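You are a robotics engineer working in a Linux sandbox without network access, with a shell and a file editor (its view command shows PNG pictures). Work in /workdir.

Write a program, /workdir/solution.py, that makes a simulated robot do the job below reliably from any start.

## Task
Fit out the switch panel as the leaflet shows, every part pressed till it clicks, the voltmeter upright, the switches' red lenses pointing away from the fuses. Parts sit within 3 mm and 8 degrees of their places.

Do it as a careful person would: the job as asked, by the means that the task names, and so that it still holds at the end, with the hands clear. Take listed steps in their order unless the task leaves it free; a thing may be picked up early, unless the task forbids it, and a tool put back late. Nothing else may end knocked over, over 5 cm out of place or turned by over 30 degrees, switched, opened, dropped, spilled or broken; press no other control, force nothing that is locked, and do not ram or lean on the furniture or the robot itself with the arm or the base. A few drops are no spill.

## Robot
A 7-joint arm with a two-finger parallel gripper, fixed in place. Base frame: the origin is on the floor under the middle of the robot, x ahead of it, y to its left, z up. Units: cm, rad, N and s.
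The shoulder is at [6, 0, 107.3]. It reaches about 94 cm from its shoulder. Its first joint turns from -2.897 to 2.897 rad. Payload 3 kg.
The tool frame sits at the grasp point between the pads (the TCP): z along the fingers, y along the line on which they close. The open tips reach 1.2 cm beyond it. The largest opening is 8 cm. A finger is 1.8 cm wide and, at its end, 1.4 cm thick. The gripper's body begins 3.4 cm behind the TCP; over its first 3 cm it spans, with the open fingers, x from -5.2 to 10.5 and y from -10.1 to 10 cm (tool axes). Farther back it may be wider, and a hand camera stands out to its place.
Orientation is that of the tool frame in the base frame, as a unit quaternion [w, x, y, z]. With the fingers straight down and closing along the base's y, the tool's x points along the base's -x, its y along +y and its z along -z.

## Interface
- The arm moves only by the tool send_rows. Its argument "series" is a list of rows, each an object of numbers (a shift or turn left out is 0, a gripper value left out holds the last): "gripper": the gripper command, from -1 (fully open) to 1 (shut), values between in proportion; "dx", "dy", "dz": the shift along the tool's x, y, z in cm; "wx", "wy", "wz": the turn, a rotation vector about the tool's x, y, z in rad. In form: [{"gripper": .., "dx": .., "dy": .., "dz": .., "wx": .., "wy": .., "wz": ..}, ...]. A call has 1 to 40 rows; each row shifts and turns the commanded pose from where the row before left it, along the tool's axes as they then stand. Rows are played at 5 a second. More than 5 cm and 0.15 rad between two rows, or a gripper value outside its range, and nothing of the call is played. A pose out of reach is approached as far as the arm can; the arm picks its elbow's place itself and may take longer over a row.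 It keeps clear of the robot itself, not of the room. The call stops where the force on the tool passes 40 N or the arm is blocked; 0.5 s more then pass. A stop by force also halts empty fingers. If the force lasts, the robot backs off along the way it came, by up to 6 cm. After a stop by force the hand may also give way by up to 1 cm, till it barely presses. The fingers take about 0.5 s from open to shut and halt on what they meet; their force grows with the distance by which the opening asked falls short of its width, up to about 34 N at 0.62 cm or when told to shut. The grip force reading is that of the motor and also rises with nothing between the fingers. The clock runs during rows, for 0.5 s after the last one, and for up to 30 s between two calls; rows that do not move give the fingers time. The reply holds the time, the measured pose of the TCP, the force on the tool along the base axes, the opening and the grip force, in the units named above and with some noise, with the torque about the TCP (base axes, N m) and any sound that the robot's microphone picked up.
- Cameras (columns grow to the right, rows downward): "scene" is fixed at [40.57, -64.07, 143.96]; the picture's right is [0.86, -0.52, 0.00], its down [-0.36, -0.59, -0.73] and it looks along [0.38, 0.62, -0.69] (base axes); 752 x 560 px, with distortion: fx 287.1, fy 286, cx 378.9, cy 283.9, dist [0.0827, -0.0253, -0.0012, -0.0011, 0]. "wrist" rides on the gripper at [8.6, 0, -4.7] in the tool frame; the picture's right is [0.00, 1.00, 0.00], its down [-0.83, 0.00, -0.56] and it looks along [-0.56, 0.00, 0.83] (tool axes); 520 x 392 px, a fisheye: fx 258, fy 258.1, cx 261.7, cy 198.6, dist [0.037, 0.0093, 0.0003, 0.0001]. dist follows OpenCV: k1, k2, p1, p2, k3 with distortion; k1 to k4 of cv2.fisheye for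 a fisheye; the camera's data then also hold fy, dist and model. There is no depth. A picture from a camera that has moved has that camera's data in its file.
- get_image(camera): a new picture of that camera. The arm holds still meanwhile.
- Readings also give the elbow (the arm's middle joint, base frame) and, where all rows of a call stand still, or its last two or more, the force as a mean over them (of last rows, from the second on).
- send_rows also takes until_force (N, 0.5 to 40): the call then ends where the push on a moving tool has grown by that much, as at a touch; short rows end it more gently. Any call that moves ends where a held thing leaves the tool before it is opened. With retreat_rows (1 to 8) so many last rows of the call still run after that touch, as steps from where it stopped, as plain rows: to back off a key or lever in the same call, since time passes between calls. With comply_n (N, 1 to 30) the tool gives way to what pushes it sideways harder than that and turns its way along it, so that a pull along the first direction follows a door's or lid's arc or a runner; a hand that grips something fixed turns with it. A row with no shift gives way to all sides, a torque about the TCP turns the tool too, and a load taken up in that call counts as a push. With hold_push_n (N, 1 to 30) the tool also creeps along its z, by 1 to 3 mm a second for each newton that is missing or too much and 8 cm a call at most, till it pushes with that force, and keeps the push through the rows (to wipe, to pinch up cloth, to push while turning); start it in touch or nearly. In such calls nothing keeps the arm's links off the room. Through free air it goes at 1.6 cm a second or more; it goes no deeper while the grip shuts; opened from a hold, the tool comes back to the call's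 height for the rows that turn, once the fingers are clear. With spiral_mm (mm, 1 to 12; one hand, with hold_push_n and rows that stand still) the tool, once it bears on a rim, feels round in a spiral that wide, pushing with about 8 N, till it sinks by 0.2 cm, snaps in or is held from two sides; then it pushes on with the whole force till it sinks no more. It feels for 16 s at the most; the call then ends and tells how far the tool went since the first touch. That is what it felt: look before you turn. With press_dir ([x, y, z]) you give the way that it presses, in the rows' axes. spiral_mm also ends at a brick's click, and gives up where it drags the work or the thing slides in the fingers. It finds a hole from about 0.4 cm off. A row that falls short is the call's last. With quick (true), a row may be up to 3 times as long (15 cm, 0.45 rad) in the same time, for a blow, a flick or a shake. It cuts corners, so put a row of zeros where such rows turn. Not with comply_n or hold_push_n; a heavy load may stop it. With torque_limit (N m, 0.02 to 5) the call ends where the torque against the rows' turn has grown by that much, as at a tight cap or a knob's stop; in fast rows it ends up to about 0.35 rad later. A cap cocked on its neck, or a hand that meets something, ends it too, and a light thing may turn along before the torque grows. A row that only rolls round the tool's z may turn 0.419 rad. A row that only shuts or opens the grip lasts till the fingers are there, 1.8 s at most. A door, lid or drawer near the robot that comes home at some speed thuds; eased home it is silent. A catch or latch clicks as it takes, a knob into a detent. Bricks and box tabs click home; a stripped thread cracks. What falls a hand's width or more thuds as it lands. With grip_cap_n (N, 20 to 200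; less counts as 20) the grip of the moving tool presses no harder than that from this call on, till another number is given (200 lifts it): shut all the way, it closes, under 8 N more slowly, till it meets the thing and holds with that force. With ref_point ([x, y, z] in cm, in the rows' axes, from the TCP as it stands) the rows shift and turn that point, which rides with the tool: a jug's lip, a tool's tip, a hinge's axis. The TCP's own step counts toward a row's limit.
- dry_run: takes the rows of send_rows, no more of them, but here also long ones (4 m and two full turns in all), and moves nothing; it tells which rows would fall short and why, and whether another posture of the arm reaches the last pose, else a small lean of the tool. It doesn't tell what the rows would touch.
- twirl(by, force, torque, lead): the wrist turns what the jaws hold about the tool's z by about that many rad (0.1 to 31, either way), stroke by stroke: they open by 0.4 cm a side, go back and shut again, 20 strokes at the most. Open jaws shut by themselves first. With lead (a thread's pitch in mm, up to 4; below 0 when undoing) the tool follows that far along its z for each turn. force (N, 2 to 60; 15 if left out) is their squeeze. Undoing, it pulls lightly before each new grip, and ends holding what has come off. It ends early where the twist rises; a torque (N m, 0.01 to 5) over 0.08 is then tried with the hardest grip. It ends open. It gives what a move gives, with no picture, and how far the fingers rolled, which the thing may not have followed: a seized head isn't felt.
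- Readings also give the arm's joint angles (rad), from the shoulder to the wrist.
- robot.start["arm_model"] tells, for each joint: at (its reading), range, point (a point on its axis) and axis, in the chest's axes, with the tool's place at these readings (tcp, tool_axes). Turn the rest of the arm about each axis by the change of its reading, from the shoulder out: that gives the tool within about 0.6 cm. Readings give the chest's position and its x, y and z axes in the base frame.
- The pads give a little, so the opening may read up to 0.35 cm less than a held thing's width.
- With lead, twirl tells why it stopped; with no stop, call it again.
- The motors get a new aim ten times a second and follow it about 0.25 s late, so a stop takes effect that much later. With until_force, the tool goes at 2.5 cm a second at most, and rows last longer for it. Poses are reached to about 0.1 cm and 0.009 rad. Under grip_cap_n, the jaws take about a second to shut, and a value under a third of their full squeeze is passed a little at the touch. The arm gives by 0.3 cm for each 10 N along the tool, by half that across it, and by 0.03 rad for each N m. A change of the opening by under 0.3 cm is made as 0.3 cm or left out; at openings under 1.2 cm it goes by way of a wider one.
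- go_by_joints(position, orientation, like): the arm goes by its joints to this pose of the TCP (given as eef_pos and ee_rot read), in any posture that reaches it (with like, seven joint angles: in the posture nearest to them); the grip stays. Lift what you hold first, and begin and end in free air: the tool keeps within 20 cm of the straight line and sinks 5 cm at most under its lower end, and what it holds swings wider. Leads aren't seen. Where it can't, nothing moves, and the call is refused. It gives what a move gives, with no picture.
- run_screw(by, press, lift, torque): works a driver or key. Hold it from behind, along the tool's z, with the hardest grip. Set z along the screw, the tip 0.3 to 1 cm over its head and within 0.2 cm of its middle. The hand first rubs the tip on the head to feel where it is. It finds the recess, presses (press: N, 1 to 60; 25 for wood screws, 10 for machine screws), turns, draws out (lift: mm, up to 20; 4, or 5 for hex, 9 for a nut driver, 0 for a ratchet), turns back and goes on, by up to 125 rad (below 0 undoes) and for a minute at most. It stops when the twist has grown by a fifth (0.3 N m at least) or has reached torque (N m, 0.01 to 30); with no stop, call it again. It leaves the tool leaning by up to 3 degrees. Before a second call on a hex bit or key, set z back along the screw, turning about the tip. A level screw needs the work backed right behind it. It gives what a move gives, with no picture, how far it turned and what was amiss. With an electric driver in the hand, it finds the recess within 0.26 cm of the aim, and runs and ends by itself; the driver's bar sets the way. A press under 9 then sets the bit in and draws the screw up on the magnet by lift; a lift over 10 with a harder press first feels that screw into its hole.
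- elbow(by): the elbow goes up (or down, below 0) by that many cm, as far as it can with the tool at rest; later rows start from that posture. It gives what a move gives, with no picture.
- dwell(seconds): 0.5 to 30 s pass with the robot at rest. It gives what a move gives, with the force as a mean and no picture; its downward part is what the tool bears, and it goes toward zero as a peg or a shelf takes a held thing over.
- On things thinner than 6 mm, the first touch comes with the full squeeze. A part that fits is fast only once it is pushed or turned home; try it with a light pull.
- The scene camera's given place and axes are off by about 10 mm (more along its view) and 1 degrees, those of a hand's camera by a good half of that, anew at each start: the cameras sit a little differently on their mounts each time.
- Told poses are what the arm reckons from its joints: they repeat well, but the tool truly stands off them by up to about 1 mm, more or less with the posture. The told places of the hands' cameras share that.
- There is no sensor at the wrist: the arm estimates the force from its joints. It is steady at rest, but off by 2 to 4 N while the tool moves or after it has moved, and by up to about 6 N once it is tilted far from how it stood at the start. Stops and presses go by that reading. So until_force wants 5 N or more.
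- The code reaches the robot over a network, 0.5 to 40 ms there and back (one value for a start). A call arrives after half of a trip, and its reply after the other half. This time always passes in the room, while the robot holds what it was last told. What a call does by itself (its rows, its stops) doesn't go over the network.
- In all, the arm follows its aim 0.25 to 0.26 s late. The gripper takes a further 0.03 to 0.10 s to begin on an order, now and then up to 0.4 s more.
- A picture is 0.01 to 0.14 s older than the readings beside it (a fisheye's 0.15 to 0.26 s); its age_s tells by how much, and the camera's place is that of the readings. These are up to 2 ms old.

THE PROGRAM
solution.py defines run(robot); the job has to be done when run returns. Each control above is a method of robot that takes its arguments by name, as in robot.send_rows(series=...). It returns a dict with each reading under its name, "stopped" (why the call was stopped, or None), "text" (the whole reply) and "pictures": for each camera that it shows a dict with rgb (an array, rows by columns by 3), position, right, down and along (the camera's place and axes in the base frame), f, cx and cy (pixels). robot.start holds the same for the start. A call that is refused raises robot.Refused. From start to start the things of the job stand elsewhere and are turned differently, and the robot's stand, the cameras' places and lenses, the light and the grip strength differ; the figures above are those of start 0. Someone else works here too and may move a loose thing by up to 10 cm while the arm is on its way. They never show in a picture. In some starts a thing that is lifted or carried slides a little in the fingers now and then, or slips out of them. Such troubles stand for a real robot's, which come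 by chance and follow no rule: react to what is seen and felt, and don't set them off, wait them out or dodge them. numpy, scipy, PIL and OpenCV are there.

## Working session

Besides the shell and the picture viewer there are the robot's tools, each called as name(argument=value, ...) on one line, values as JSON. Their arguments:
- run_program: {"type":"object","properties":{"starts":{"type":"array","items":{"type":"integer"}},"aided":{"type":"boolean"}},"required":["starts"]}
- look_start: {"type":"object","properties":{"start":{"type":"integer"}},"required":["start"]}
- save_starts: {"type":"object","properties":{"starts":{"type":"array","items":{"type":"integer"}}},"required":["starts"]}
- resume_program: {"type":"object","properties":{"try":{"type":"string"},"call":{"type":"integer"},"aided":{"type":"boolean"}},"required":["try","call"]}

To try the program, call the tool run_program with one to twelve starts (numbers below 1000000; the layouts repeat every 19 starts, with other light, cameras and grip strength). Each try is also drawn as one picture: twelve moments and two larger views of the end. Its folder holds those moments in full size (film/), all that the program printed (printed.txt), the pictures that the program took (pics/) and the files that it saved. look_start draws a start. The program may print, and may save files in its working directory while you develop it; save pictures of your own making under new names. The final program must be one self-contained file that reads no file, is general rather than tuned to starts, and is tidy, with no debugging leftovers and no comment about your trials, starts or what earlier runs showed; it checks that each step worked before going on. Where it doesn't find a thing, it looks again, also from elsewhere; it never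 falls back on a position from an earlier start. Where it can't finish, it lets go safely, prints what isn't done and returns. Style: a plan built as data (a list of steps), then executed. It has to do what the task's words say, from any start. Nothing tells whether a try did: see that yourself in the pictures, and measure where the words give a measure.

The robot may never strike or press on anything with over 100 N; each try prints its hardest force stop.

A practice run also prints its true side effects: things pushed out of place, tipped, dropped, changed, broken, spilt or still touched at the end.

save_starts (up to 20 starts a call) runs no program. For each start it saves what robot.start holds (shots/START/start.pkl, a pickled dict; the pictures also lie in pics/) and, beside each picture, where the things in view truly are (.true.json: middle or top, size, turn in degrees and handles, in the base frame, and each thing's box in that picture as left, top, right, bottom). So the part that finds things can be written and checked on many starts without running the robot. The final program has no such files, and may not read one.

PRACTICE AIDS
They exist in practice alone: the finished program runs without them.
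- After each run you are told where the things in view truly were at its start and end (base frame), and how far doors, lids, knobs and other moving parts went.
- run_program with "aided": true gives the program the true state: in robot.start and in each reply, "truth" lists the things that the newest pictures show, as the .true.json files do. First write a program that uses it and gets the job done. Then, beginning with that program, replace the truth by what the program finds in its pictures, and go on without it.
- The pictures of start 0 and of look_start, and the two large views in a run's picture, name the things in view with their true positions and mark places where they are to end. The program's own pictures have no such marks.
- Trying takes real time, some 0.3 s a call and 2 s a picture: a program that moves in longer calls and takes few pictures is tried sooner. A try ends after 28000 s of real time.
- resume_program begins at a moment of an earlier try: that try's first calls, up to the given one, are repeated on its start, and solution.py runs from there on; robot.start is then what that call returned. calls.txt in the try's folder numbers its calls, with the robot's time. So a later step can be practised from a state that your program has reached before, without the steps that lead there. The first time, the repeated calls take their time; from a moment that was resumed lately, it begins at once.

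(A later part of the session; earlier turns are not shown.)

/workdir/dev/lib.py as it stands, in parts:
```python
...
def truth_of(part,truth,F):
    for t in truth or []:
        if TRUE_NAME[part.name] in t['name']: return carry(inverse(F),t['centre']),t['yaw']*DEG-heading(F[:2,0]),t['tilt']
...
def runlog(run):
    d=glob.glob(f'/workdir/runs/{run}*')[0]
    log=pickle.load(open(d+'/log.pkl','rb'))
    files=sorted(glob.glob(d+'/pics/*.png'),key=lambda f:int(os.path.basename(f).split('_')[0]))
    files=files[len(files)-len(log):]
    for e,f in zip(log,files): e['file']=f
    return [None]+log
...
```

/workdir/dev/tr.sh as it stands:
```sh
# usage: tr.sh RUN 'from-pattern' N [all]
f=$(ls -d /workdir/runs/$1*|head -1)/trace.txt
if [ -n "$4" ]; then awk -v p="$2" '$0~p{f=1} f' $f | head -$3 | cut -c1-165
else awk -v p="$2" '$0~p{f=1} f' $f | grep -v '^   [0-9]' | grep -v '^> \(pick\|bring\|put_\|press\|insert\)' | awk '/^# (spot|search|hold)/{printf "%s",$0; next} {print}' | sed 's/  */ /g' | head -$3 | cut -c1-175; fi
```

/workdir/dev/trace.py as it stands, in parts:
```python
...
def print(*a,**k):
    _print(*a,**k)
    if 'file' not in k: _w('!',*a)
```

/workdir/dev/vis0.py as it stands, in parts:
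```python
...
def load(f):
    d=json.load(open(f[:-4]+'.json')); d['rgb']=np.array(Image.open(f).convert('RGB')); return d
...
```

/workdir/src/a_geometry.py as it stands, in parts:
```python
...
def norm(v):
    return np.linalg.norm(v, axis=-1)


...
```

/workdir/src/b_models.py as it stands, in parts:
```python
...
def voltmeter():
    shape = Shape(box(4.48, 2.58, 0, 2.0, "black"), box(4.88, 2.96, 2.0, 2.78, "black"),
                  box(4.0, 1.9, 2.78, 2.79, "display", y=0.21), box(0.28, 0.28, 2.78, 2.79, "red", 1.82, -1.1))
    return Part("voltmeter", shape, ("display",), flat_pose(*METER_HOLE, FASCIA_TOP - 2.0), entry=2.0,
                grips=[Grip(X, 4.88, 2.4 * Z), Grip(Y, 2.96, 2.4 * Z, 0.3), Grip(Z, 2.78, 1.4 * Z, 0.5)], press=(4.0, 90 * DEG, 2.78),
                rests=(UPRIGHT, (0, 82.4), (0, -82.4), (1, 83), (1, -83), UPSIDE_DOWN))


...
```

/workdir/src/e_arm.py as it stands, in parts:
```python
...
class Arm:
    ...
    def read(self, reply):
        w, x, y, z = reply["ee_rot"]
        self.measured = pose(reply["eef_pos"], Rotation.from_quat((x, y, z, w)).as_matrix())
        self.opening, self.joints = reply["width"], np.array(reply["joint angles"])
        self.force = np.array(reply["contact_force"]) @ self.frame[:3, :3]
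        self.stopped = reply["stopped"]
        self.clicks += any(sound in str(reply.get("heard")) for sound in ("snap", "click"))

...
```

```bash
cd /workdir && sh dev/tr.sh 048_start17 'approach dust cap' 70 | grep -v 'dry' | head -48 | cut -c1-200; echo; sh dev/tr.sh 048_start18 'approach voltmeter' 30 | grep -v 'dry' | head -14| cut -c1-260
```

```text
> approach dust cap
# plan dust cap final w2.1 o3.50 rough False merit 4.3 pick [-195. 0. 0.] place [-195. 0. 0.] at [-6.4 -2.5 4.38] hold [0. 0. 2.55]
# spot dust cap [sup 14.5 col 0.83 edge 0.94 exp 1.00] [-19.83 -11.39 1.05] yaw -3.7 true-est [-0.01 -0.1 -0.05] tyaw 137 tilt 0
! DROP dust cap 6 7 [-6.39 -2.55 10.2 ]
! Setback: deliberate drop.
> recover
> find dust cap
# search dust cap [-6.27 -2.35 5.35] yaw 0.5 true-est [-0.14 -0.23 0.15] tyaw 141 tilt 0
# space dust cap 
 [sup 9.7 col 0.61 edge 0.78 exp 1.00] [-6.38 -2.37 5.62] yaw -3.3 true-est [-0.03 -0.21 -0.12] tyaw 141 tilt 0
> approach dust cap
# plan dust cap final w2.1 o3.50 rough False merit 3.7 pick [-229. -10. -0.] place [-135. 1. -1.] at [-6.4 -2.5 4.38] hold [ 0. -0. 2.55]
# spot dust cap [sup 10.7 col 0.64 edge 0.77 exp 1.00] [-6.43 -2.25 5.23] yaw 8.2 true-est [ 0.01 -0.32 0.27] tyaw 141 tilt 0
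! DROP dust cap 2 16 [-6.43 -2.31 9.86]
! Setback: deliberate drop.
> recover
> find dust cap
# search dust cap [-6.31 -2.19 5.35] yaw -0.0 true-est [-0.11 -0.53 0.75] tyaw 147 tilt 0
# space dust cap 
 [sup 10.2 col 0.57 edge 0.75 exp 1.00] [-6.56 -2.45 4.99] yaw -107.7 true-est [ 0.15 -0.27 1.11] tyaw 147 tilt 0
> approach dust cap
# plan dust cap stage wNone o0.00 rough None merit 0.0 pick [ 0. 0. -0.] place [ 0. 0. -0.] at [ -6.1 -12.54 5.93] hold [ 0.19 1.39 -1.74]
# spot dust cap [sup 11.7 col 0.57 edge 0.43 exp 1.00] [-5.87 -2.57 4.64] yaw 2.1 true-est [-0.54 -0.15 1.46] tyaw 147 tilt 0
# spot dust cap [sup 9.1 col 0.51 edge 0.79 exp 1.00] [-6.06 -2.78 5.05] yaw 50.1 true-est [-0.36 0.06 1.05] tyaw 147 tilt 0
# plan dust cap stage wNone o0.00 rough None merit 0.0 pick [0. 0. 0.] place [0. 0. 0.] at [ -6.54 -12.38 5.9 ] hold [-0. 2. -1.65]
# spot dust cap [sup 12.2 col 0.61 edge 0.52 exp 1.00] [-6.1 -2.53 4.64] yaw 10.2 true-est [-0.32 -0.19 1.46] tyaw 147 tilt 0
# spot dust cap [sup 9.6 col 0.54 edge 0.65 exp 1.00] [-6.26 -2.69 4.64] yaw 0.0 true-est [-0.16 -0.03 1.46] tyaw 147 tilt 0
# plan dust cap stage wNone o0.00 rough None merit 0.0 pick [0. 0. 0.] place [0. 0. 0.] at [ -6.26 -12.69 5.69] hold [ 0. 0. -1.2]
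# spot dust cap [sup 12.1 col 0.58 edge 0.48 exp 1.00] [-6.07 -2.53 4.64] yaw 10.5 true-est [-0.35 -0.19 1.46] tyaw 147 tilt 0
# spot dust cap [sup 9.8 col 0.63 edge 0.64 exp 1.00] [-6.5 -2.01 5.05] yaw -159.4 true-est [ 0.09 -0.71 1.05] tyaw 147 tilt 0
# plan dust cap stage wNone o0.00 rough None merit 0.0 pick [0. 0. 0.] place [0. 0. 0.] at [ -6.28 -12.59 5.9 ] hold [ 0. 2. -1.65]
# spot dust cap [sup 11.7 col 0.57 edge 0.57 exp 1.00] [-5.84 -2.58 4.64] yaw 5.6 true-est [-0.58 -0.13 1.46] tyaw 147 tilt 0
# spot dust cap [sup 10.3 col 0.69 edge 0.59 exp 1.00] [-6.53 -2.15 5.05] yaw -148.9 true-est [ 0.12 -0.57 1.05] tyaw 147 tilt 0
# spot dust cap [sup 10.4 col 0.59 edge 0.69 exp 1.00] [-6.25 -2.34 4.64] yaw 10.0 true-est [-0.17 -0.38 1.46] tyaw 147 tilt 0
# plan dust cap stage wNone o0.00 rough None merit 0.0 pick [0. 0. 0.] place [0. 0. 0.] at [ -6.25 -12.34 5.69] hold [ 0. 0. -1.2]
# spot dust cap [sup 10.9 col 0.52 edge 0.44 exp 1.00] [-5.71 -2.56 4.64] yaw -5.0 true-est [-0.71 -0.16 1.46] tyaw 147 tilt 0
# spot dust cap [sup 9.9 col 0.55 edge 0.50 exp 1.00] [-6.12 -2.5 4.64] yaw 10.0 true-est [-0.3 -0.22 1.46] tyaw 147 tilt 0
# spot dust cap [sup 9.3 col 0.53 edge 0.62 exp 1.00] [-6.26 -2.35 4.64] yaw 10.0 true-est [-0.15 -0.37 1.46] tyaw 147 tilt 0
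> slide dust cap
> find dust cap
# search dust cap [-6.17 -2.21 5.35] yaw -0.0 true-est [-0.24 -0.5 0.75] tyaw 147 tilt 0
# space dust cap 
 [sup 9.0 col 0.56 edge 0.75 exp 1.00] [-6.3 -2.55 6.2 ] yaw 8.9 true-est [-0.11 -0.17 -0.1 ] tyaw 147 tilt 0
> approach dust cap
# plan dust cap stage w2.1 o3.50 rough False merit 4.8 pick [84. 0. -0.] place [-195. 6. 3.] at [-22. -3. 0.] hold [0. 0. 2.55]
# spot dust cap [sup 9.4 col 0.54 edge 0.83 exp 1.00] [-6.33 -2.46 5.95] yaw 1.0 true-est [-0.09 -0.26 0.15] tyaw 147 tilt 0
! Setback: the fingers met something over the dust cap.
> recover

> approach voltmeter
# plan voltmeter final w4.88 o6.28 rough False merit 4.0 pick [-184. 0. 0.] place [-270. 0. 0.] at [-6.4 2.7 2.3] hold [0. 0. 3.43]
# spot voltmeter [sup -22.1 col -0.99 edge 0.00 exp 1.00] [-23.84 3.4 1.4 ] yaw -10.0 true-est [1.18 6.74 0. ] tyaw 86 tilt 0
# spot voltmeter [sup -18.5 col -0.99 edge 0.00 exp 1.00] [-23.44 1.8 1.4 ] yaw 85.9 true-est [0.78 8.34 0. ] tyaw 86 tilt 0
> find voltmeter
# search voltmeter [-22.76 10.19 1.4 ] yaw 85.5 true-est [ 0.1 -0.04 0. ] tyaw 86 tilt 0
# space voltmeter 
 [sup 15.4 col 0.98 edge 1.00 exp 1.00] [-22.78 10.16 1.4 ] yaw 85.4 true-est [ 0.11 -0.02 0. ] tyaw 86 tilt 0
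# plan voltmeter final w4.88 o6.28 rough False merit 3.6 pick [-185. 0. 0.] place [90. -0. 0.] at [-6.4 2.7 2.3] hold [ 0. -0. 3.43]
# spot voltmeter [sup 19.1 col 0.97 edge 1.00 exp 1.00] [-22.8 10.15 1.4 ] yaw 85.5 true-est [ 0.14 -0.01 0. ] tyaw 86 tilt 0
! DROP voltmeter 9 14 [-11.83 5.25 9.15]
! Setback: deliberate drop.
> recover
> find voltmeter
```

```bash
cd /workdir && export OMP_NUM_THREADS=1 OPENBLAS_NUM_THREADS=1 && grep -n 'DROP dust cap' runs/048_start17/trace.txt; awk '/DROP dust cap 6 7/{f=1} f' runs/048_start17/trace.txt | grep -v '^# \(spot\|plan\|space\|search\)\|^      ' | head -34 | cut -c1-150; cat > /tmp/b.py <<'EOF'
exec(open('/workdir/dev/lib.py').read())
L=runlog('048_start18')
last=None
for k in range(13,len(L)):
    e=L[k]; t=truth_of(voltmeter(),e['truth'],e['frame'])
    if t is not None and (last is None or norm(t[0]-last)>1) and not e['held']: print(k,t); last=t[0]
EOF
python /tmp/b.py
```

```text
1032:! DROP dust cap 6 7 [-6.39 -2.55 10.2 ]
1071:! DROP dust cap 2 16 [-6.43 -2.31  9.86]
! DROP dust cap 6 7 [-6.39 -2.55 10.2 ]
   872 t1072 r3 [-6.43 -2.58 10.2 ] F[ 0.3 -0.1  1. ] w7.99  
   873 t1074 r3 [-6.43 -2.58 10.2 ] F[ 0.2 -0.1  1. ] w0.00  
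! Setback: deliberate drop.
> recover
> bring dust cap
   874 t1075 r1 [-6.42 -2.6  13.16] F[0.1 0.8 0.3] w0.00  
> find dust cap
   876 t1078 r13 [-6.37 -3.4  19.83] F[-0.8 -0.4  0.6] w0.00  
   877 t1080 r3 [-6.38 -3.4  19.82] F[-0.6 -0.4  0.8] w7.95  
   878 t1080 r2 [-6.38 -3.4  19.82] F[-0.5 -0.5  0.8] w7.95  
   879 picture 70
   881 t1083 r4 [-6.24 -1.42 13.75] F[-0.8 -0.1  1. ] w7.95  
   882 t1084 r2 [-6.26 -1.44 13.71] F[-1.   0.1  1.2] w7.95  
   883 picture 71
   885 t1088 r15 [-7.12 -2.41 13.81] F[-0.1  0.9  1.3] w7.95  
   886 t1089 r2 [-7.13 -2.41 13.8 ] F[-0.   1.   1.3] w7.95  
   887 picture 72
> approach dust cap
   889 t1093 r10 [-6.52 -2.16 11.62] F[-0.1 -0.   0.7] w7.95  
   890 t1094 r2 [-6.51 -2.17 11.59] F[ 0.1 -0.1  0.6] w7.95  
   891 picture 73
   893 t1095 r3 [-6.46 -2.27 11.31] F[ 0.5 -0.1  0.6] w7.95  
   894 t1096 r3 [-6.47 -2.28 11.31] F[0.6 0.  0.6] w3.54  
> pick dust cap
   897 t1098 r7 [-6.48 -2.29  7.8 ] F[-0.1  0.3  0.5] w3.54  
   898 t1100 r3 [-6.41 -2.24  6.93] F[-0.2  0.6  1.9] w3.54  stopped in row 3: the force on the tool changed by as much as was aske
   899 t1100 r1 [-6.41 -2.24  6.91] F[-0.2 -0.4  5.3] w3.54  
   900 t1101 r1 [-6.43 -2.24  6.89] F[-0.1 -1.7  9.9] w3.54  
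   901 t1102 r1 [-6.43 -2.24  6.81] F[ 0.9 -3.3 10.5] w3.55 snap 
   902 t1103 r3 [-6.58 -2.26  6.83] F[-2.  -3.5 11.2] w2.04  
   904 t1104 r2 [-6.43 -2.31  9.86] F[ 0.1  0.6 -3.1] w2.04  
! DROP dust cap 2 16 [-6.43 -2.31  9.86]
   905 t1106 r3 [-6.4  -2.29  9.85] F[-0.6 -0.   0.7] w7.97  
13 (array([-23.388,   1.8  ,   1.4  ]), 1.4990884903074757, 0)
42 (array([-22.665,  10.143,   1.4  ]), 1.4990884903074757, 0)
48 (array([-20.912,   2.149,   1.4  ]), 3.3316842049015216, 180)
216 (array([-20.839,   3.776,   1.4  ]), 3.296777619861635, 180)
218 (array([-25.729,  -2.226,   1.4  ]), 2.092500435985548, 180)
```

```bash
cd /workdir && sh dev/tr.sh 048_start18 'approach dust cap' 100 | grep -v 'dry\|inspect' | head -75 | cut -c1-170 | grep -v '^> \(recover\|approach\)' | tail -52; cat runs/0[34]*/trace.txt | awk '/^> press_home/{n=$3" "$4} /^# touch/{t=$0} /^# pressed/{print n, t, $0}' | sed 's/[][]/ /g' | awk '{k=($2=="#")?$1:$2; o=($2=="#")?0:1; a[k]=a[k]" "$(7+o)">"$(13+o)"/"$(14+o)} END{for(k in a) print k, substr(a[k],1,700)}'
```

```text
# spot dust cap [sup 11.3 col 0.75 edge 0.81 exp 1.00] [ 1.79 -10.85 2.21] yaw -112.4
! Setback: the fingers met something over the dust cap.
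> find dust cap
# search dust cap [ 1.79 -10.96 2.21] yaw -111.4
# space dust cap 
 [sup 6.8 col 0.64 edge 0.83 exp 1.00] [ 1.8 -10.88 2.21] yaw -112.1
# plan dust cap stage w2.1 o3.00 rough False merit 2.3 pick [-202. 0. -0.] place [0. 0. 0.] at [ 5.95 -16. 2.21] hold [-0. 0.9 2.55]
# spot dust cap [sup 11.1 col 0.74 edge 0.85 exp 1.00] [ 1.78 -10.86 2.21] yaw -112.0
! DROP dust cap 19 24 [ 7.21 -14.97 6.06]
! Setback: deliberate drop.
> find dust cap
# search dust cap [ 8.24 -14.23 1.05] yaw -0.0
# space dust cap 
 [sup 13.7 col 0.73 edge 1.00 exp 1.00] [ 8.21 -14.45 1.05] yaw -0.5
# plan dust cap stage w4.42 o5.82 rough False merit 0.9 pick [ -0. -45. -0.] place [-180. 45. 0.] at [ 9.05 -16.01 2.21] hold [ 1.35 -0. -0.01]
# spot dust cap [sup 13.1 col 0.75 edge 1.00 exp 1.00] [ 8.26 -14.42 1.05] yaw 0.0
> find dust cap
# search dust cap [ 4.8 -16.08 1.47] yaw -84.9
# space dust cap 
 [sup 13.8 col 0.74 edge 1.00 exp 1.00] [ 5.02 -15.99 1.05] yaw -3.2
# plan dust cap stage w4.42 o5.82 rough False merit 1.3 pick [27. 40. -0.] place [-153. -50. 0.] at [ 6.06 -16.47 2.21] hold [-0. -0. -0.55]
# spot dust cap [sup 16.8 col 0.67 edge 0.97 exp 1.00] [ 5.08 -15.97 1.05] yaw 7.0
# plan dust cap stage w4.42 o5.82 rough False merit 1.8 pick [-233. 35. 0.] place [-53. -55. -0.] at [ 7.63 -16.84 2.21] hold [0. 0. 0.3]
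# spot dust cap [sup 27.5 col 0.78 edge 0.97 exp 1.00] [ 4.92 -15.88 1.05] yaw -2.2
> find dust cap
# search dust cap [ 4.77 -14.19 1.47] yaw 110.5
# space dust cap 
 [sup 14.7 col 0.79 edge 0.93 exp 1.00] [ 4.42 -14.14 1.05] yaw -6.2
# plan dust cap stage w4.42 o5.82 rough False merit 2.6 pick [-231. 40. -0.] place [-51. -50. 0.] at [ 7.66 -16.82 2.21] hold [-0. -0. -0.55]
# spot dust cap [sup 28.0 col 0.76 edge 0.94 exp 1.00] [ 4.3 -13.98 1.05] yaw -1.1
> find dust cap
# search dust cap [ 4.93 -13.9 1.47] yaw -101.3
# space dust cap 
 [sup 14.7 col 0.79 edge 0.96 exp 1.00] [ 5.12 -13.89 1.05] yaw 26.0
# plan dust cap stage w4.42 o5.82 rough False merit 2.5 pick [-49. -45. -0.] place [-229. 45. -0.] at [ 7.69 -16.79 2.21] hold [0.35 1.31 0.49]
# spot dust cap [sup 14.6 col 0.83 edge 1.00 exp 1.00] [ 5.18 -13.84 1.05] yaw 0.0
# skim 0.13 0.01
> find dust cap
# search dust cap [ 4.36 -14.62 1.47] yaw -96.0
# space dust cap 
 [sup 13.9 col 0.74 edge 0.99 exp 1.00] [ 4.6 -14.55 1.05] yaw 6.4
# plan dust cap stage w4.42 o5.82 rough False merit 1.0 pick [-24. -45. -0.] place [-204. 45. 0.] at [ 7.96 -16.42 2.21] hold [ 1.17 0.68 -0.01]
# spot dust cap [sup 13.3 col 0.77 edge 1.00 exp 1.00] [ 4.67 -14.53 1.05] yaw 0.0
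! DROP dust cap 40 42 [ 7.88 -16.37 5.43]
! Setback: deliberate drop.
> find dust cap
# search dust cap [ 3.81 -14.8 1.47] yaw 144.5
# space dust cap 
 [sup 13.5 col 0.72 edge 1.00 exp 1.00] [ 3.61 -14.92 1.05] yaw 11.0
# plan dust cap stage w4.42 o5.82 rough False merit 2.6 pick [-229. 40. -0.] place [-49. -50. 0.] at [ 7.69 -16.79 2.21] hold [-0. -0. -0.55]
# spot dust cap [sup 27.7 col 0.76 edge 0.81 exp 1.00] [ 3.53 -14.82 1.05] yaw 11.6
> find dust cap
cap  0.1>0.08/1 0.18>0.17/1 -0.08>-0.13/0 -0.08>-0.1/0 -0.07>-0.1/0 0.15>0.14/1 0.16>0.14/1 0.16>0.14/1
cover  0.63>0.5/0 0.61>0.53/0 0.64>0.51/0 0.64>0.53/0 0.62>0.5/0 0.6>0.51/0 0.6>0.49/0 0.21>0.07/1
fuse  0.44>0.01/1 0.41>-0.06/1 0.37>-0.07/1 0.44>-0.05/1 0.42>0.42/0 0.42>0.02/1 0.38>-0.09/1 0.45>-0.04/1 0.38>-0.06/1 0.42>-0.04/1 0.38>-0.08/1 0.42>-0./1 0.36>-0.3/1 0.41>-0.07/1 0.38>0.38/0 0.4>0.4/0 0.37>0.37/0 0.42>-0.05/1 0.4>0.29/1 0.39>0.22/1 0.37>0.23/1 0.39>0.24/1 0.41>0.17/1 0.38>0.22/1 0.36>0.12/1 0.38>0.25/1 0.42>0.24/1 0.37>0.13/1 0.33>0.16/1 0.38>-0.12/1 0.37>0.37/0 0.43>0.4/1 0.46>0.27/1
```

```bash
cd /workdir && sh dev/tr.sh 048_start18 'approach dust cap' 400 | grep -v 'dry\|inspect' | cut -c1-150 | grep -v '^> \(recover\|approach\|find\)\|^# search\|^# space' | tail -n +44 | head -48
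```

```text
# plan dust cap final w2.1 o3.50 rough False merit 4.3 pick [-260. 0. 0.] place [90. 0. 0.] at [-6.4 -2.5 4.38] hold [0. 0. 2.55]
# spot dust cap [sup 14.6 col 0.82 edge 0.69 exp 1.00] [ 10.8 -14.77 1.05] yaw 6.2
# plan dust cap final w2.1 o3.50 rough False merit 4.3 pick [-264. 0. 0.] place [-270. 0. 0.] at [-6.4 -2.5 4.38] hold [0. 0. 2.55]
# spot dust cap [sup 13.8 col 0.80 edge 0.73 exp 1.00] [ 10.71 -14.86 1.05] yaw 12.7
! Setback: the fingers met something over the dust cap.
 [sup 13.1 col 0.70 edge 0.99 exp 1.00] [ 10.66 -15.42 1.05] yaw -1.5
# plan dust cap stage w4.42 o5.82 rough False merit 0.9 pick [29. 35. 0.] place [-61. -55. 0.] at [ 23.5 -16.92 2.21] hold [-0. -0. 0.3]
# spot dust cap [sup 22.6 col 0.62 edge 0.97 exp 1.00] [ 10.75 -15.35 1.05] yaw 21.6
# plan dust cap stage w4.42 o5.82 rough False merit 2.6 pick [-53. -45. -0.] place [-233. 45. -0.] at [ 11.63 -16.84 2.21] hold [0.96 0.96 0.49]
# spot dust cap [sup 13.5 col 0.77 edge 1.00 exp 1.00] [ 10.73 -15.43 1.05] yaw -0.0
# plan dust cap stage w4.42 o5.82 rough False merit 2.5 pick [-240. 35. -0.] place [-60. -55. 0.] at [ 23.52 -16.91 2.21] hold [0. 0. 0.3]
# spot dust cap [sup 26.9 col 0.74 edge 0.95 exp 1.00] [ 10.6 -15.27 1.05] yaw 9.3
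# plan dust cap stage w4.42 o5.82 rough False merit 2.6 pick [-36. -45. 0.] place [-216. 45. 0.] at [ 11.85 -16.61 2.21] hold [1.31 0.35 0.49]
# spot dust cap [sup 13.2 col 0.75 edge 1.00 exp 1.00] [ 10.71 -15.44 1.05] yaw -20.7
# skim 0.13 0.00
 [sup 8.0 col 0.75 edge 0.87 exp 1.00] [ 11.16 -15.66 2.21] yaw -125.8
# plan dust cap stage w2.1 o3.50 rough False merit 4.8 pick [-216. 0. -0.] place [-0. 0. -0.] at [ 9.95 -16. 2.21] hold [0. 0. 2.55]
# spot dust cap [sup 11.9 col 0.73 edge 1.00 exp 1.00] [ 11.16 -15.64 2.21] yaw -126.1
# plan dust cap stage w2.1 o3.50 rough False merit 3.4 pick [ 0. -50. -0.] place [-225. 40. -0.] at [ 11. -16. 0.] hold [0. 0. 2.65]
# spot dust cap [sup 9.3 col 0.61 edge 0.44 exp 1.00] [ 13.33 -16.1 1.47] yaw -89.0
# spot dust cap [sup 8.9 col 0.73 edge 0.49 exp 1.00] [ 12.91 -16.15 2.21] yaw -88.3
# spot dust cap [sup 7.8 col 0.72 edge 0.47 exp 1.00] [ 12.97 -16.46 2.21] yaw -71.5
# plan dust cap stage w2.1 o3.50 rough False merit 4.8 pick [-178. 0. 0.] place [-45. 0. 0.] at [ 22.26 -15.26 2.21] hold [0. 0. 2.55]
# spot dust cap [sup 15.6 col 0.79 edge 1.00 exp 1.00] [ 13.94 -16.16 1.05] yaw -0.9
# plan dust cap stage w4.42 o5.82 rough False merit 2.6 pick [-241. 40. -0.] place [-61. -50. 0.] at [ 23.51 -16.92 2.21] hold [ 0. 0. -0.55]
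# spot dust cap [sup 26.1 col 0.72 edge 0.92 exp 1.00] [ 13.92 -15.97 1.05] yaw 20.6
 [sup 7.6 col 0.73 edge 0.87 exp 1.00] [ 23.2 -15.83 2.21] yaw -149.2
# plan dust cap stage w2.1 o3.50 rough False merit 3.2 pick [-239. -50. 0.] place [-225. 40. 0.] at [ 23. -16. 0.] hold [0. 0. 2.65]
# spot dust cap [sup 5.0 col 0.63 edge 0.70 exp 1.00] [ 23.2 -15.8 2.21] yaw -150.9
# plan dust cap final w2.1 o3.50 rough False merit 4.3 pick [-225. 0. 0.] place [-90. 0. 0.] at [-6.4 -2.5 4.38] hold [0. 0. 2.55]
# spot dust cap [sup 13.4 col 0.77 edge 0.97 exp 1.00] [ 23.03 -16.02 1.05] yaw -136.6
# hold dust cap [-6.33 -2.49 8.91] yaw -0.1 
 [-6.33 -2.54 8.83] yaw -0.1 0.72 [0. 0.03 0.08 0.77]
# felt 0.00 -0.01 [ 0. -0.02] 1
# pushed -0.01 1
# plan fuse cover final w2.72 o4.12 rough False merit 2.8 pick [86. 0. 0.] place [0. 0. 0.] at [ 3.2 -3.4 4.3] hold [0. 0. 3.2]
# spot fuse cover [sup 0.9 col 0.93 edge 0.78 exp 1.00] [18.32 1.45 1.24] yaw 85.5
! DROP fuse cover 10 14 [ 7.05 -2.19 10.85]
! Setback: deliberate drop.
 [sup 32.9 col 0.77 edge 0.68 exp 1.00] [ 5.78 -0.71 4.66] yaw 0.9
# plan fuse cover stage w2.72 o4.12 rough False merit 2.1 pick [-179. 40. -0.] place [-225. 40. 2.] at [26. -9. 0.] hold [4.8 0. 2.77]
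# spot fuse cover [sup 0.3 col 0.26 edge 0.11 exp 0.88] [-5.35 -0.45 4.66] yaw -79.2
# spot fuse cover [sup 0.3 col 0.27 edge 0.12 exp 0.60] [-5.04 -9.32 4.66] yaw -0.8
# spot fuse cover [sup 0.3 col 0.27 edge 0.12 exp 1.00] [0.3 8.94 4.66] yaw -0.8
 [sup 31.4 col 0.74 edge 0.73 exp 1.00] [ 5.82 -0.57 4.64] yaw 0.3
# plan fuse cover None
 [sup 29.7 col 0.67 edge 0.62 exp 1.00] [ 6.48 -1.07 6.17] yaw 0.7
# plan fuse cover stage w3.5635279327404175 o4.96 rough True merit 1.4 pick [0. 0. 0.] place [0. 0. 0.] at [ 26.01 -10.05 1.2 ] hold [-0.01 -1.27 2.04
```

```bash
cd /workdir && export OMP_NUM_THREADS=1 OPENBLAS_NUM_THREADS=1 && cat > /tmp/b.py <<'EOF'
exec(open('/workdir/dev/lib.py').read())
d=glob.glob('/workdir/runs/048_start18')[0]; log=pickle.load(open(d+'/log.pkl','rb'))
print(len(log),len(glob.glob(d+'/pics/*.png')))
print([ (k,e['call']) for k,e in enumerate(log) if not e['truth']][:5], sum(not e['truth'] for e in log))
EOF
python /tmp/b.py; grep -n 'picture 24[0-9]$\|picture 25[0-2]$' -B1 runs/048_start18/trace.txt | grep ' t[0-9]' | head -3 | cut -c1-80; ls runs/048_start18; tail -3 runs/048_start18/calls.txt | cut -c1-200
```

```text
377 379
[(17, 100), (18, 104), (19, 108), (20, 112), (21, 116)] 150
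1613-   1428 t2136 r2 [-23.    -4.03   8.68] F[ 0.4 -0.1  1.1] w8.00  
1620-   1432 t2140 r2 [-23.05  -3.93   7.59] F[-1.5  0.8  0.4] w8.00  
1639-   1446 t2156 r2 [11.95 13.78  5.84] F[-1.9 -0.6 -0.3] w7.96  
calls.txt
film
film.png
log.pkl
pics
printed.txt
solution.py
trace.txt
2371 3826.5 s send_rows
2372 3826.5 s get_image
2373 3827.6 s send_rows
```

```bash
cd /workdir && export OMP_NUM_THREADS=1 OPENBLAS_NUM_THREADS=1 && cat > /tmp/b.py <<'EOF'
exec(open('/workdir/dev/lib.py').read())
d=glob.glob('/workdir/runs/048_start18')[0]; log=pickle.load(open(d+'/log.pkl','rb'))
print(''.join('x' if e['truth'] else '.' for e in log)); k=max(k for k,e in enumerate(log) if e['truth']); print(k,log[k]['call'])
EOF
python /tmp/b.py; grep -n 'force on the tool passed' runs/048_start18/trace.txt | cut -c1-140
```

```text
xxxxxxxxxxxxxxxxx.....xxxxxxxxxxxxxxxxxxxxxxxxxxxxxxxxxxxxxxxxxxxxxxxxxxxxxxxxxxxxxxxxxxxxxxxxxxxxxxxxxxxxxxxxxxxxxxxxxxxxxxxxxxxxxxxxxxxxxxxxxxxxxxxxxxxxxxxxxxxxxxxxxxxxxxxxxxxxxxxxxxxxxxxxxxxxxxxxxxxxxxxxxxxx....xx.xxxxxxxxxxxxxxxxxxxx............................................................................................................................................
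236 1407
1050:   959 t1527 r1 [-23.71  -2.43   3.97] F[ 0.3 -0.3  3. ] w4.33  stopped in row 1: the force on the tool passed its limit at 42 N (the 
1221:   1102 t1738 r18 [  6.32 -14.25   1.36] F[-1.6 -0.1 -0.4] w5.77  stopped in row 17: the force on the tool passed its limit at 40 N (th
2636:   2277 t3712 r28 [27.8  -8.75 13.27] F[-0.4  0.1  5.9] w3.35  stopped in row 28: the force on the tool passed its limit at 54 N (the
2637:! Setback: the arm was stopped on its way (stopped in row 28: the force on the tool passed its limit at 54 N (the readings are from aft
2642:   2280 t3715 r3 [27.35 -8.99 13.24] F[0.6 0.9 2.6] w3.35  stopped in row 3: the force on the tool passed its limit at 40 N (the 
2643:! Setback: the arm was stopped on its way (stopped in row 3: the force on the tool passed its limit at 40 N (the readings are from afte
```

View /workdir/runs/048_start18/film.png

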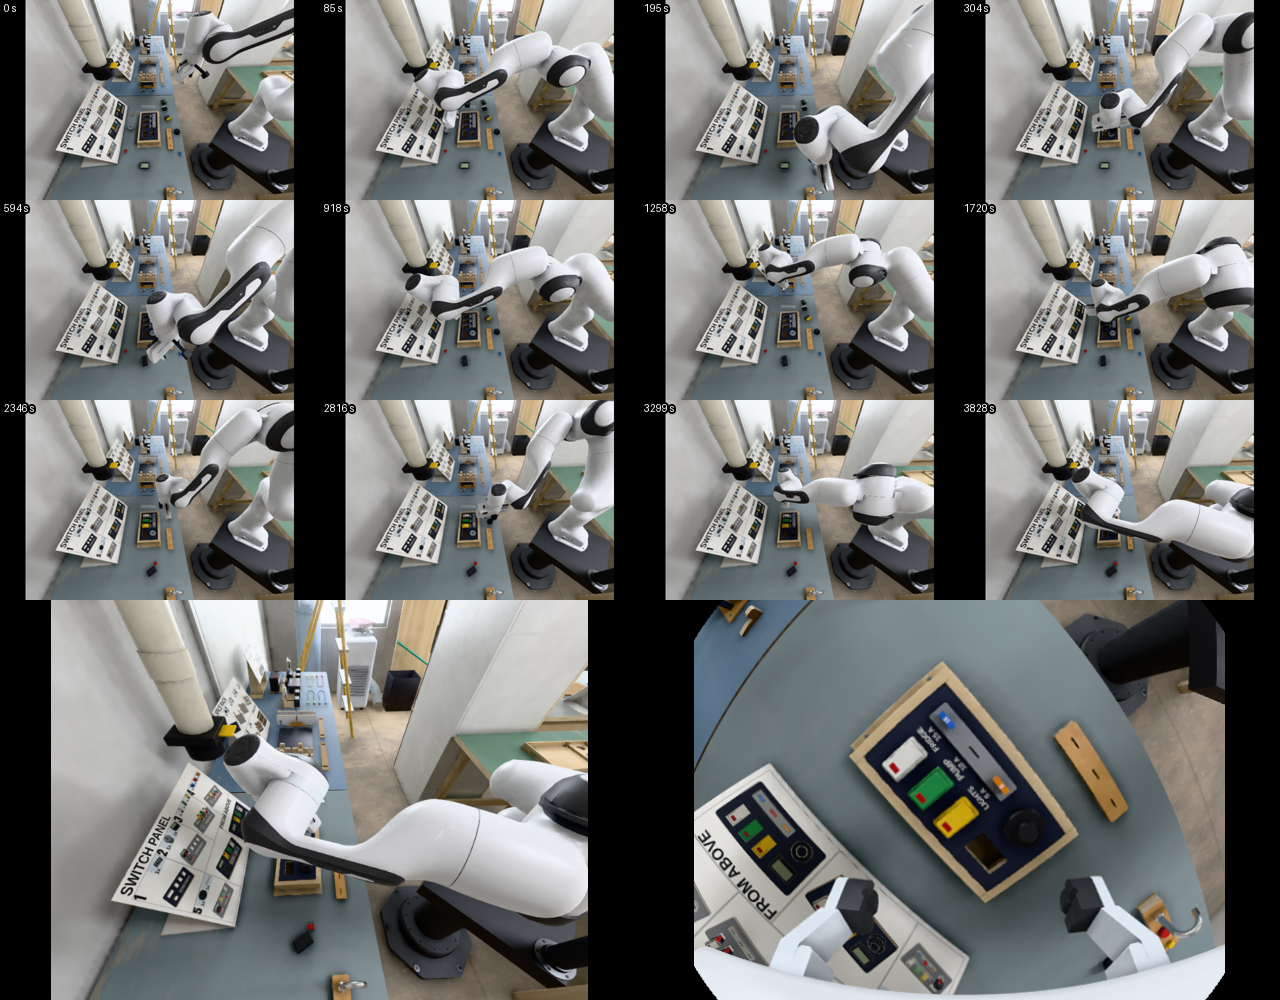

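```bash
cd /workdir && sed -n 1205,1226p runs/048_start18/trace.txt | cut -c1-190; echo; sed -n 2555,2645p runs/048_start18/trace.txt | grep -v 'picture\| dry ' | tail -48 | cut -c1-170
```

```text
   1088 t1714 r3 [3.18 2.44 5.74] F[-1.7 -5.1  3.6] w4.29  
   1089 t1716 r3 [3.18 2.42 5.73] F[-1.8  0.5  0.6] w5.26  
   1090 t1717 r3 [ 3.17  2.51 10.13] F[-1.  -0.4 -0.7] w5.26  
> press_home green switch
> approach yellow switch
# plan yellow switch stage w4.34 o5.74 rough False merit 3.9 pick [-143.  -10.   -0.] place [-180.  -10.   -0.] at [ 25.   -16.     1.03] hold [0.2  0.   2.72]
   1092 t1727 r33 [  6.43 -14.23   5.87] F[-1.7 -0.7  1. ] w5.26  
   1093 t1729 r3 [  6.42 -14.24   5.87] F[-1.6 -0.7  1.1] w8.00  
   1094 t1730 r2 [  6.42 -14.24   5.88] F[-1.3 -0.7  1. ] w8.00  
   1095 picture 205
# spot yellow switch 
      [sup 16.0 col 0.86 edge 0.93 exp 1.00] [  6.87 -13.9    1.2 ] yaw 36.2 true-est [ 0.05  0.01 -0.  ] tyaw 36 tilt 85
   1097 t1731 r2 [  6.27 -14.24   5.98] F[-0.8 -0.5  0.9] w8.00  
   1098 t1732 r3 [  6.27 -14.24   5.98] F[-1.1 -0.7  0.7] w5.77  
> pick yellow switch
   1101 t1734 r4 [  6.29 -14.26   4.27] F[-1.1  0.6 -0.1] w5.77  
   1102 t1738 r18 [  6.32 -14.25   1.36] F[-1.6 -0.1 -0.4] w5.77  stopped in row 17: the force on the tool passed its limit at 40 N (the
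   1103 t1739 r4 [  6.32 -14.24   1.36] F[-1.  -1.1  1.8] w5.77  stopped in row 4: the force on the tool changed by as much as was aske
# skim 0.13 0.02
   1104 t1740 r1 [  6.32 -14.36   1.46] F[-0.6  0.3 -0.3] w5.77  
   1105 t1741 r3 [  6.31 -14.35   1.45] F[-0.1  0.4 -0.3] w4.33  
> bring yellow switch

   2243 t3661 r1 [11.33 -0.88  5.56] F[-0.3  0.4  0.8] w4.10  
   2244 t3661 r1 [11.25 -0.86  5.68] F[0.  0.4 0.5] w4.10  
   2245 t3663 r3 [11.26 -1.02  5.66] F[-0.8 -4.   0.6] w2.38  
   2246 t3664 r3 [11.25 -1.02  5.67] F[-0.4  0.3  0.4] w4.10  
! Setback: the fuse cover lies on another side.
> recover
   2247 t3665 r1 [11.23 -0.85  8.7 ] F[-1.9 -0.1 -0.6] w4.10  
> approach fuse cover
# plan fuse cover stage w2.48 o3.88 rough False merit 2.2 pick [  1. -50.   0.] place [90. 40. -0.] at [24.76 -9.    5.85] hold [5.1  0.5  1.24]
   2249 t3670 r7 [11.6  -0.83 10.66] F[-0.7  2.  -0.3] w4.10  
   2250 t3671 r3 [11.59 -0.85 10.65] F[-0.6  0.8 -0.8] w8.00  
   2251 t3672 r2 [11.59 -0.85 10.65] F[-0.7  0.6 -1. ] w8.00  
# spot fuse cover 
      [sup 28.6 col 0.86 edge 0.54 exp 1.00] [ 6.64 -1.03  5.66] yaw 0.2
   2254 t3674 r6 [ 8.75 -0.86 13.85] F[ 1.6 -0.5  0. ] w8.00  
   2255 t3675 r2 [ 8.77 -0.86 13.83] F[ 1.3 -0.5  0.2] w8.00  
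# spot fuse cover 
      [sup 25.7 col 0.78 edge 0.59 exp 1.00] [ 6.62 -1.03  5.66] yaw 0.0
   2258 t3680 r17 [ 7.26  1.31 13.78] F[-0.9 -1.8  0.6] w8.00  
   2259 t3681 r2 [ 7.24  1.32 13.79] F[-1.1 -1.8  0.3] w8.00  
# spot fuse cover 
      [sup 32.6 col 0.82 edge 0.70 exp 1.00] [ 6.53 -0.95  5.66] yaw -0.6
   2262 t3686 r21 [11.7  -1.   10.72] F[-1.1 -0.2  0.5] w8.00  
   2263 t3687 r3 [11.7  -1.   10.73] F[-0.6  0.1  0.6] w3.90  
> pick fuse cover
   2266 t3689 r4 [11.68 -1.    8.81] F[-0.5  0.9  0.9] w3.90  
   2267 t3691 r6 [11.61 -1.01  6.21] F[0.4 0.3 0.8] w3.90  
   2268 t3692 r3 [11.6  -1.    6.22] F[0.2 0.5 1. ] w2.46  
> bring fuse cover
   2270 t3699 r31 [26.1  -9.61 12.69] F[0.1 0.1 2.2] w2.46  
> put_down fuse cover
   2271 t3701 r8 [26.1  -9.56 10.99] F[-0.3  0.3  5.2] w2.46  stopped in row 8: the force on the tool changed by as much as was aske
   2272 t3702 r2 [26.12 -9.58 10.99] F[-0.2 -0.4  4.9] w2.46  stopped in row 2: the force on the tool changed by as much as was aske
   2273 t3703 r1 [26.1  -9.6  11.05] F[0.8 0.2 2. ] w2.46  
   2274 t3704 r3 [26.1  -9.59 11.06] F[0.5 0.2 2.1] w3.35  
   2275 t3705 r3 [26.06 -9.59 15.61] F[-1.3 -0.4  1.9] w3.35  
> approach fuse cover
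# plan fuse cover stage w2.72 o4.12 rough False merit 3.4 pick [ -0. -50.  -0.] place [-180.   40.    0.] at [26. -9.  0.] hold [0.   0.   2.65]
   2277 t3712 r28 [27.8  -8.75 13.27] F[-0.4  0.1  5.9] w3.35  stopped in row 28: the force on the tool passed its limit at 54 N (the
! Setback: the arm was stopped on its way (stopped in row 28: the force on the tool passed its limit at 54 N (the readings are from after the stop); the commanded pose is
> recover
   2278 t3713 r1 [27.74 -8.77 16.03] F[-0.2  1.1  0.3] w3.35  
> approach fuse cover
# plan fuse cover stage w2.72 o4.12 rough False merit 3.4 pick [ -0. -50.  -0.] place [-180.   40.    0.] at [26. -9.  0.] hold [0.   0.   2.65]
   2280 t3715 r3 [27.35 -8.99 13.24] F[0.6 0.9 2.6] w3.35  stopped in row 3: the force on the tool passed its limit at 40 N (the 
! Setback: the arm was stopped on its way (stopped in row 3: the force on the tool passed its limit at 40 N (the readings are from after the stop); the commanded pose is 
> recover
   2281 t3716 r1 [27.32 -9.   16.16] F[ 0.   0.1 -0.3] w3.35  
```

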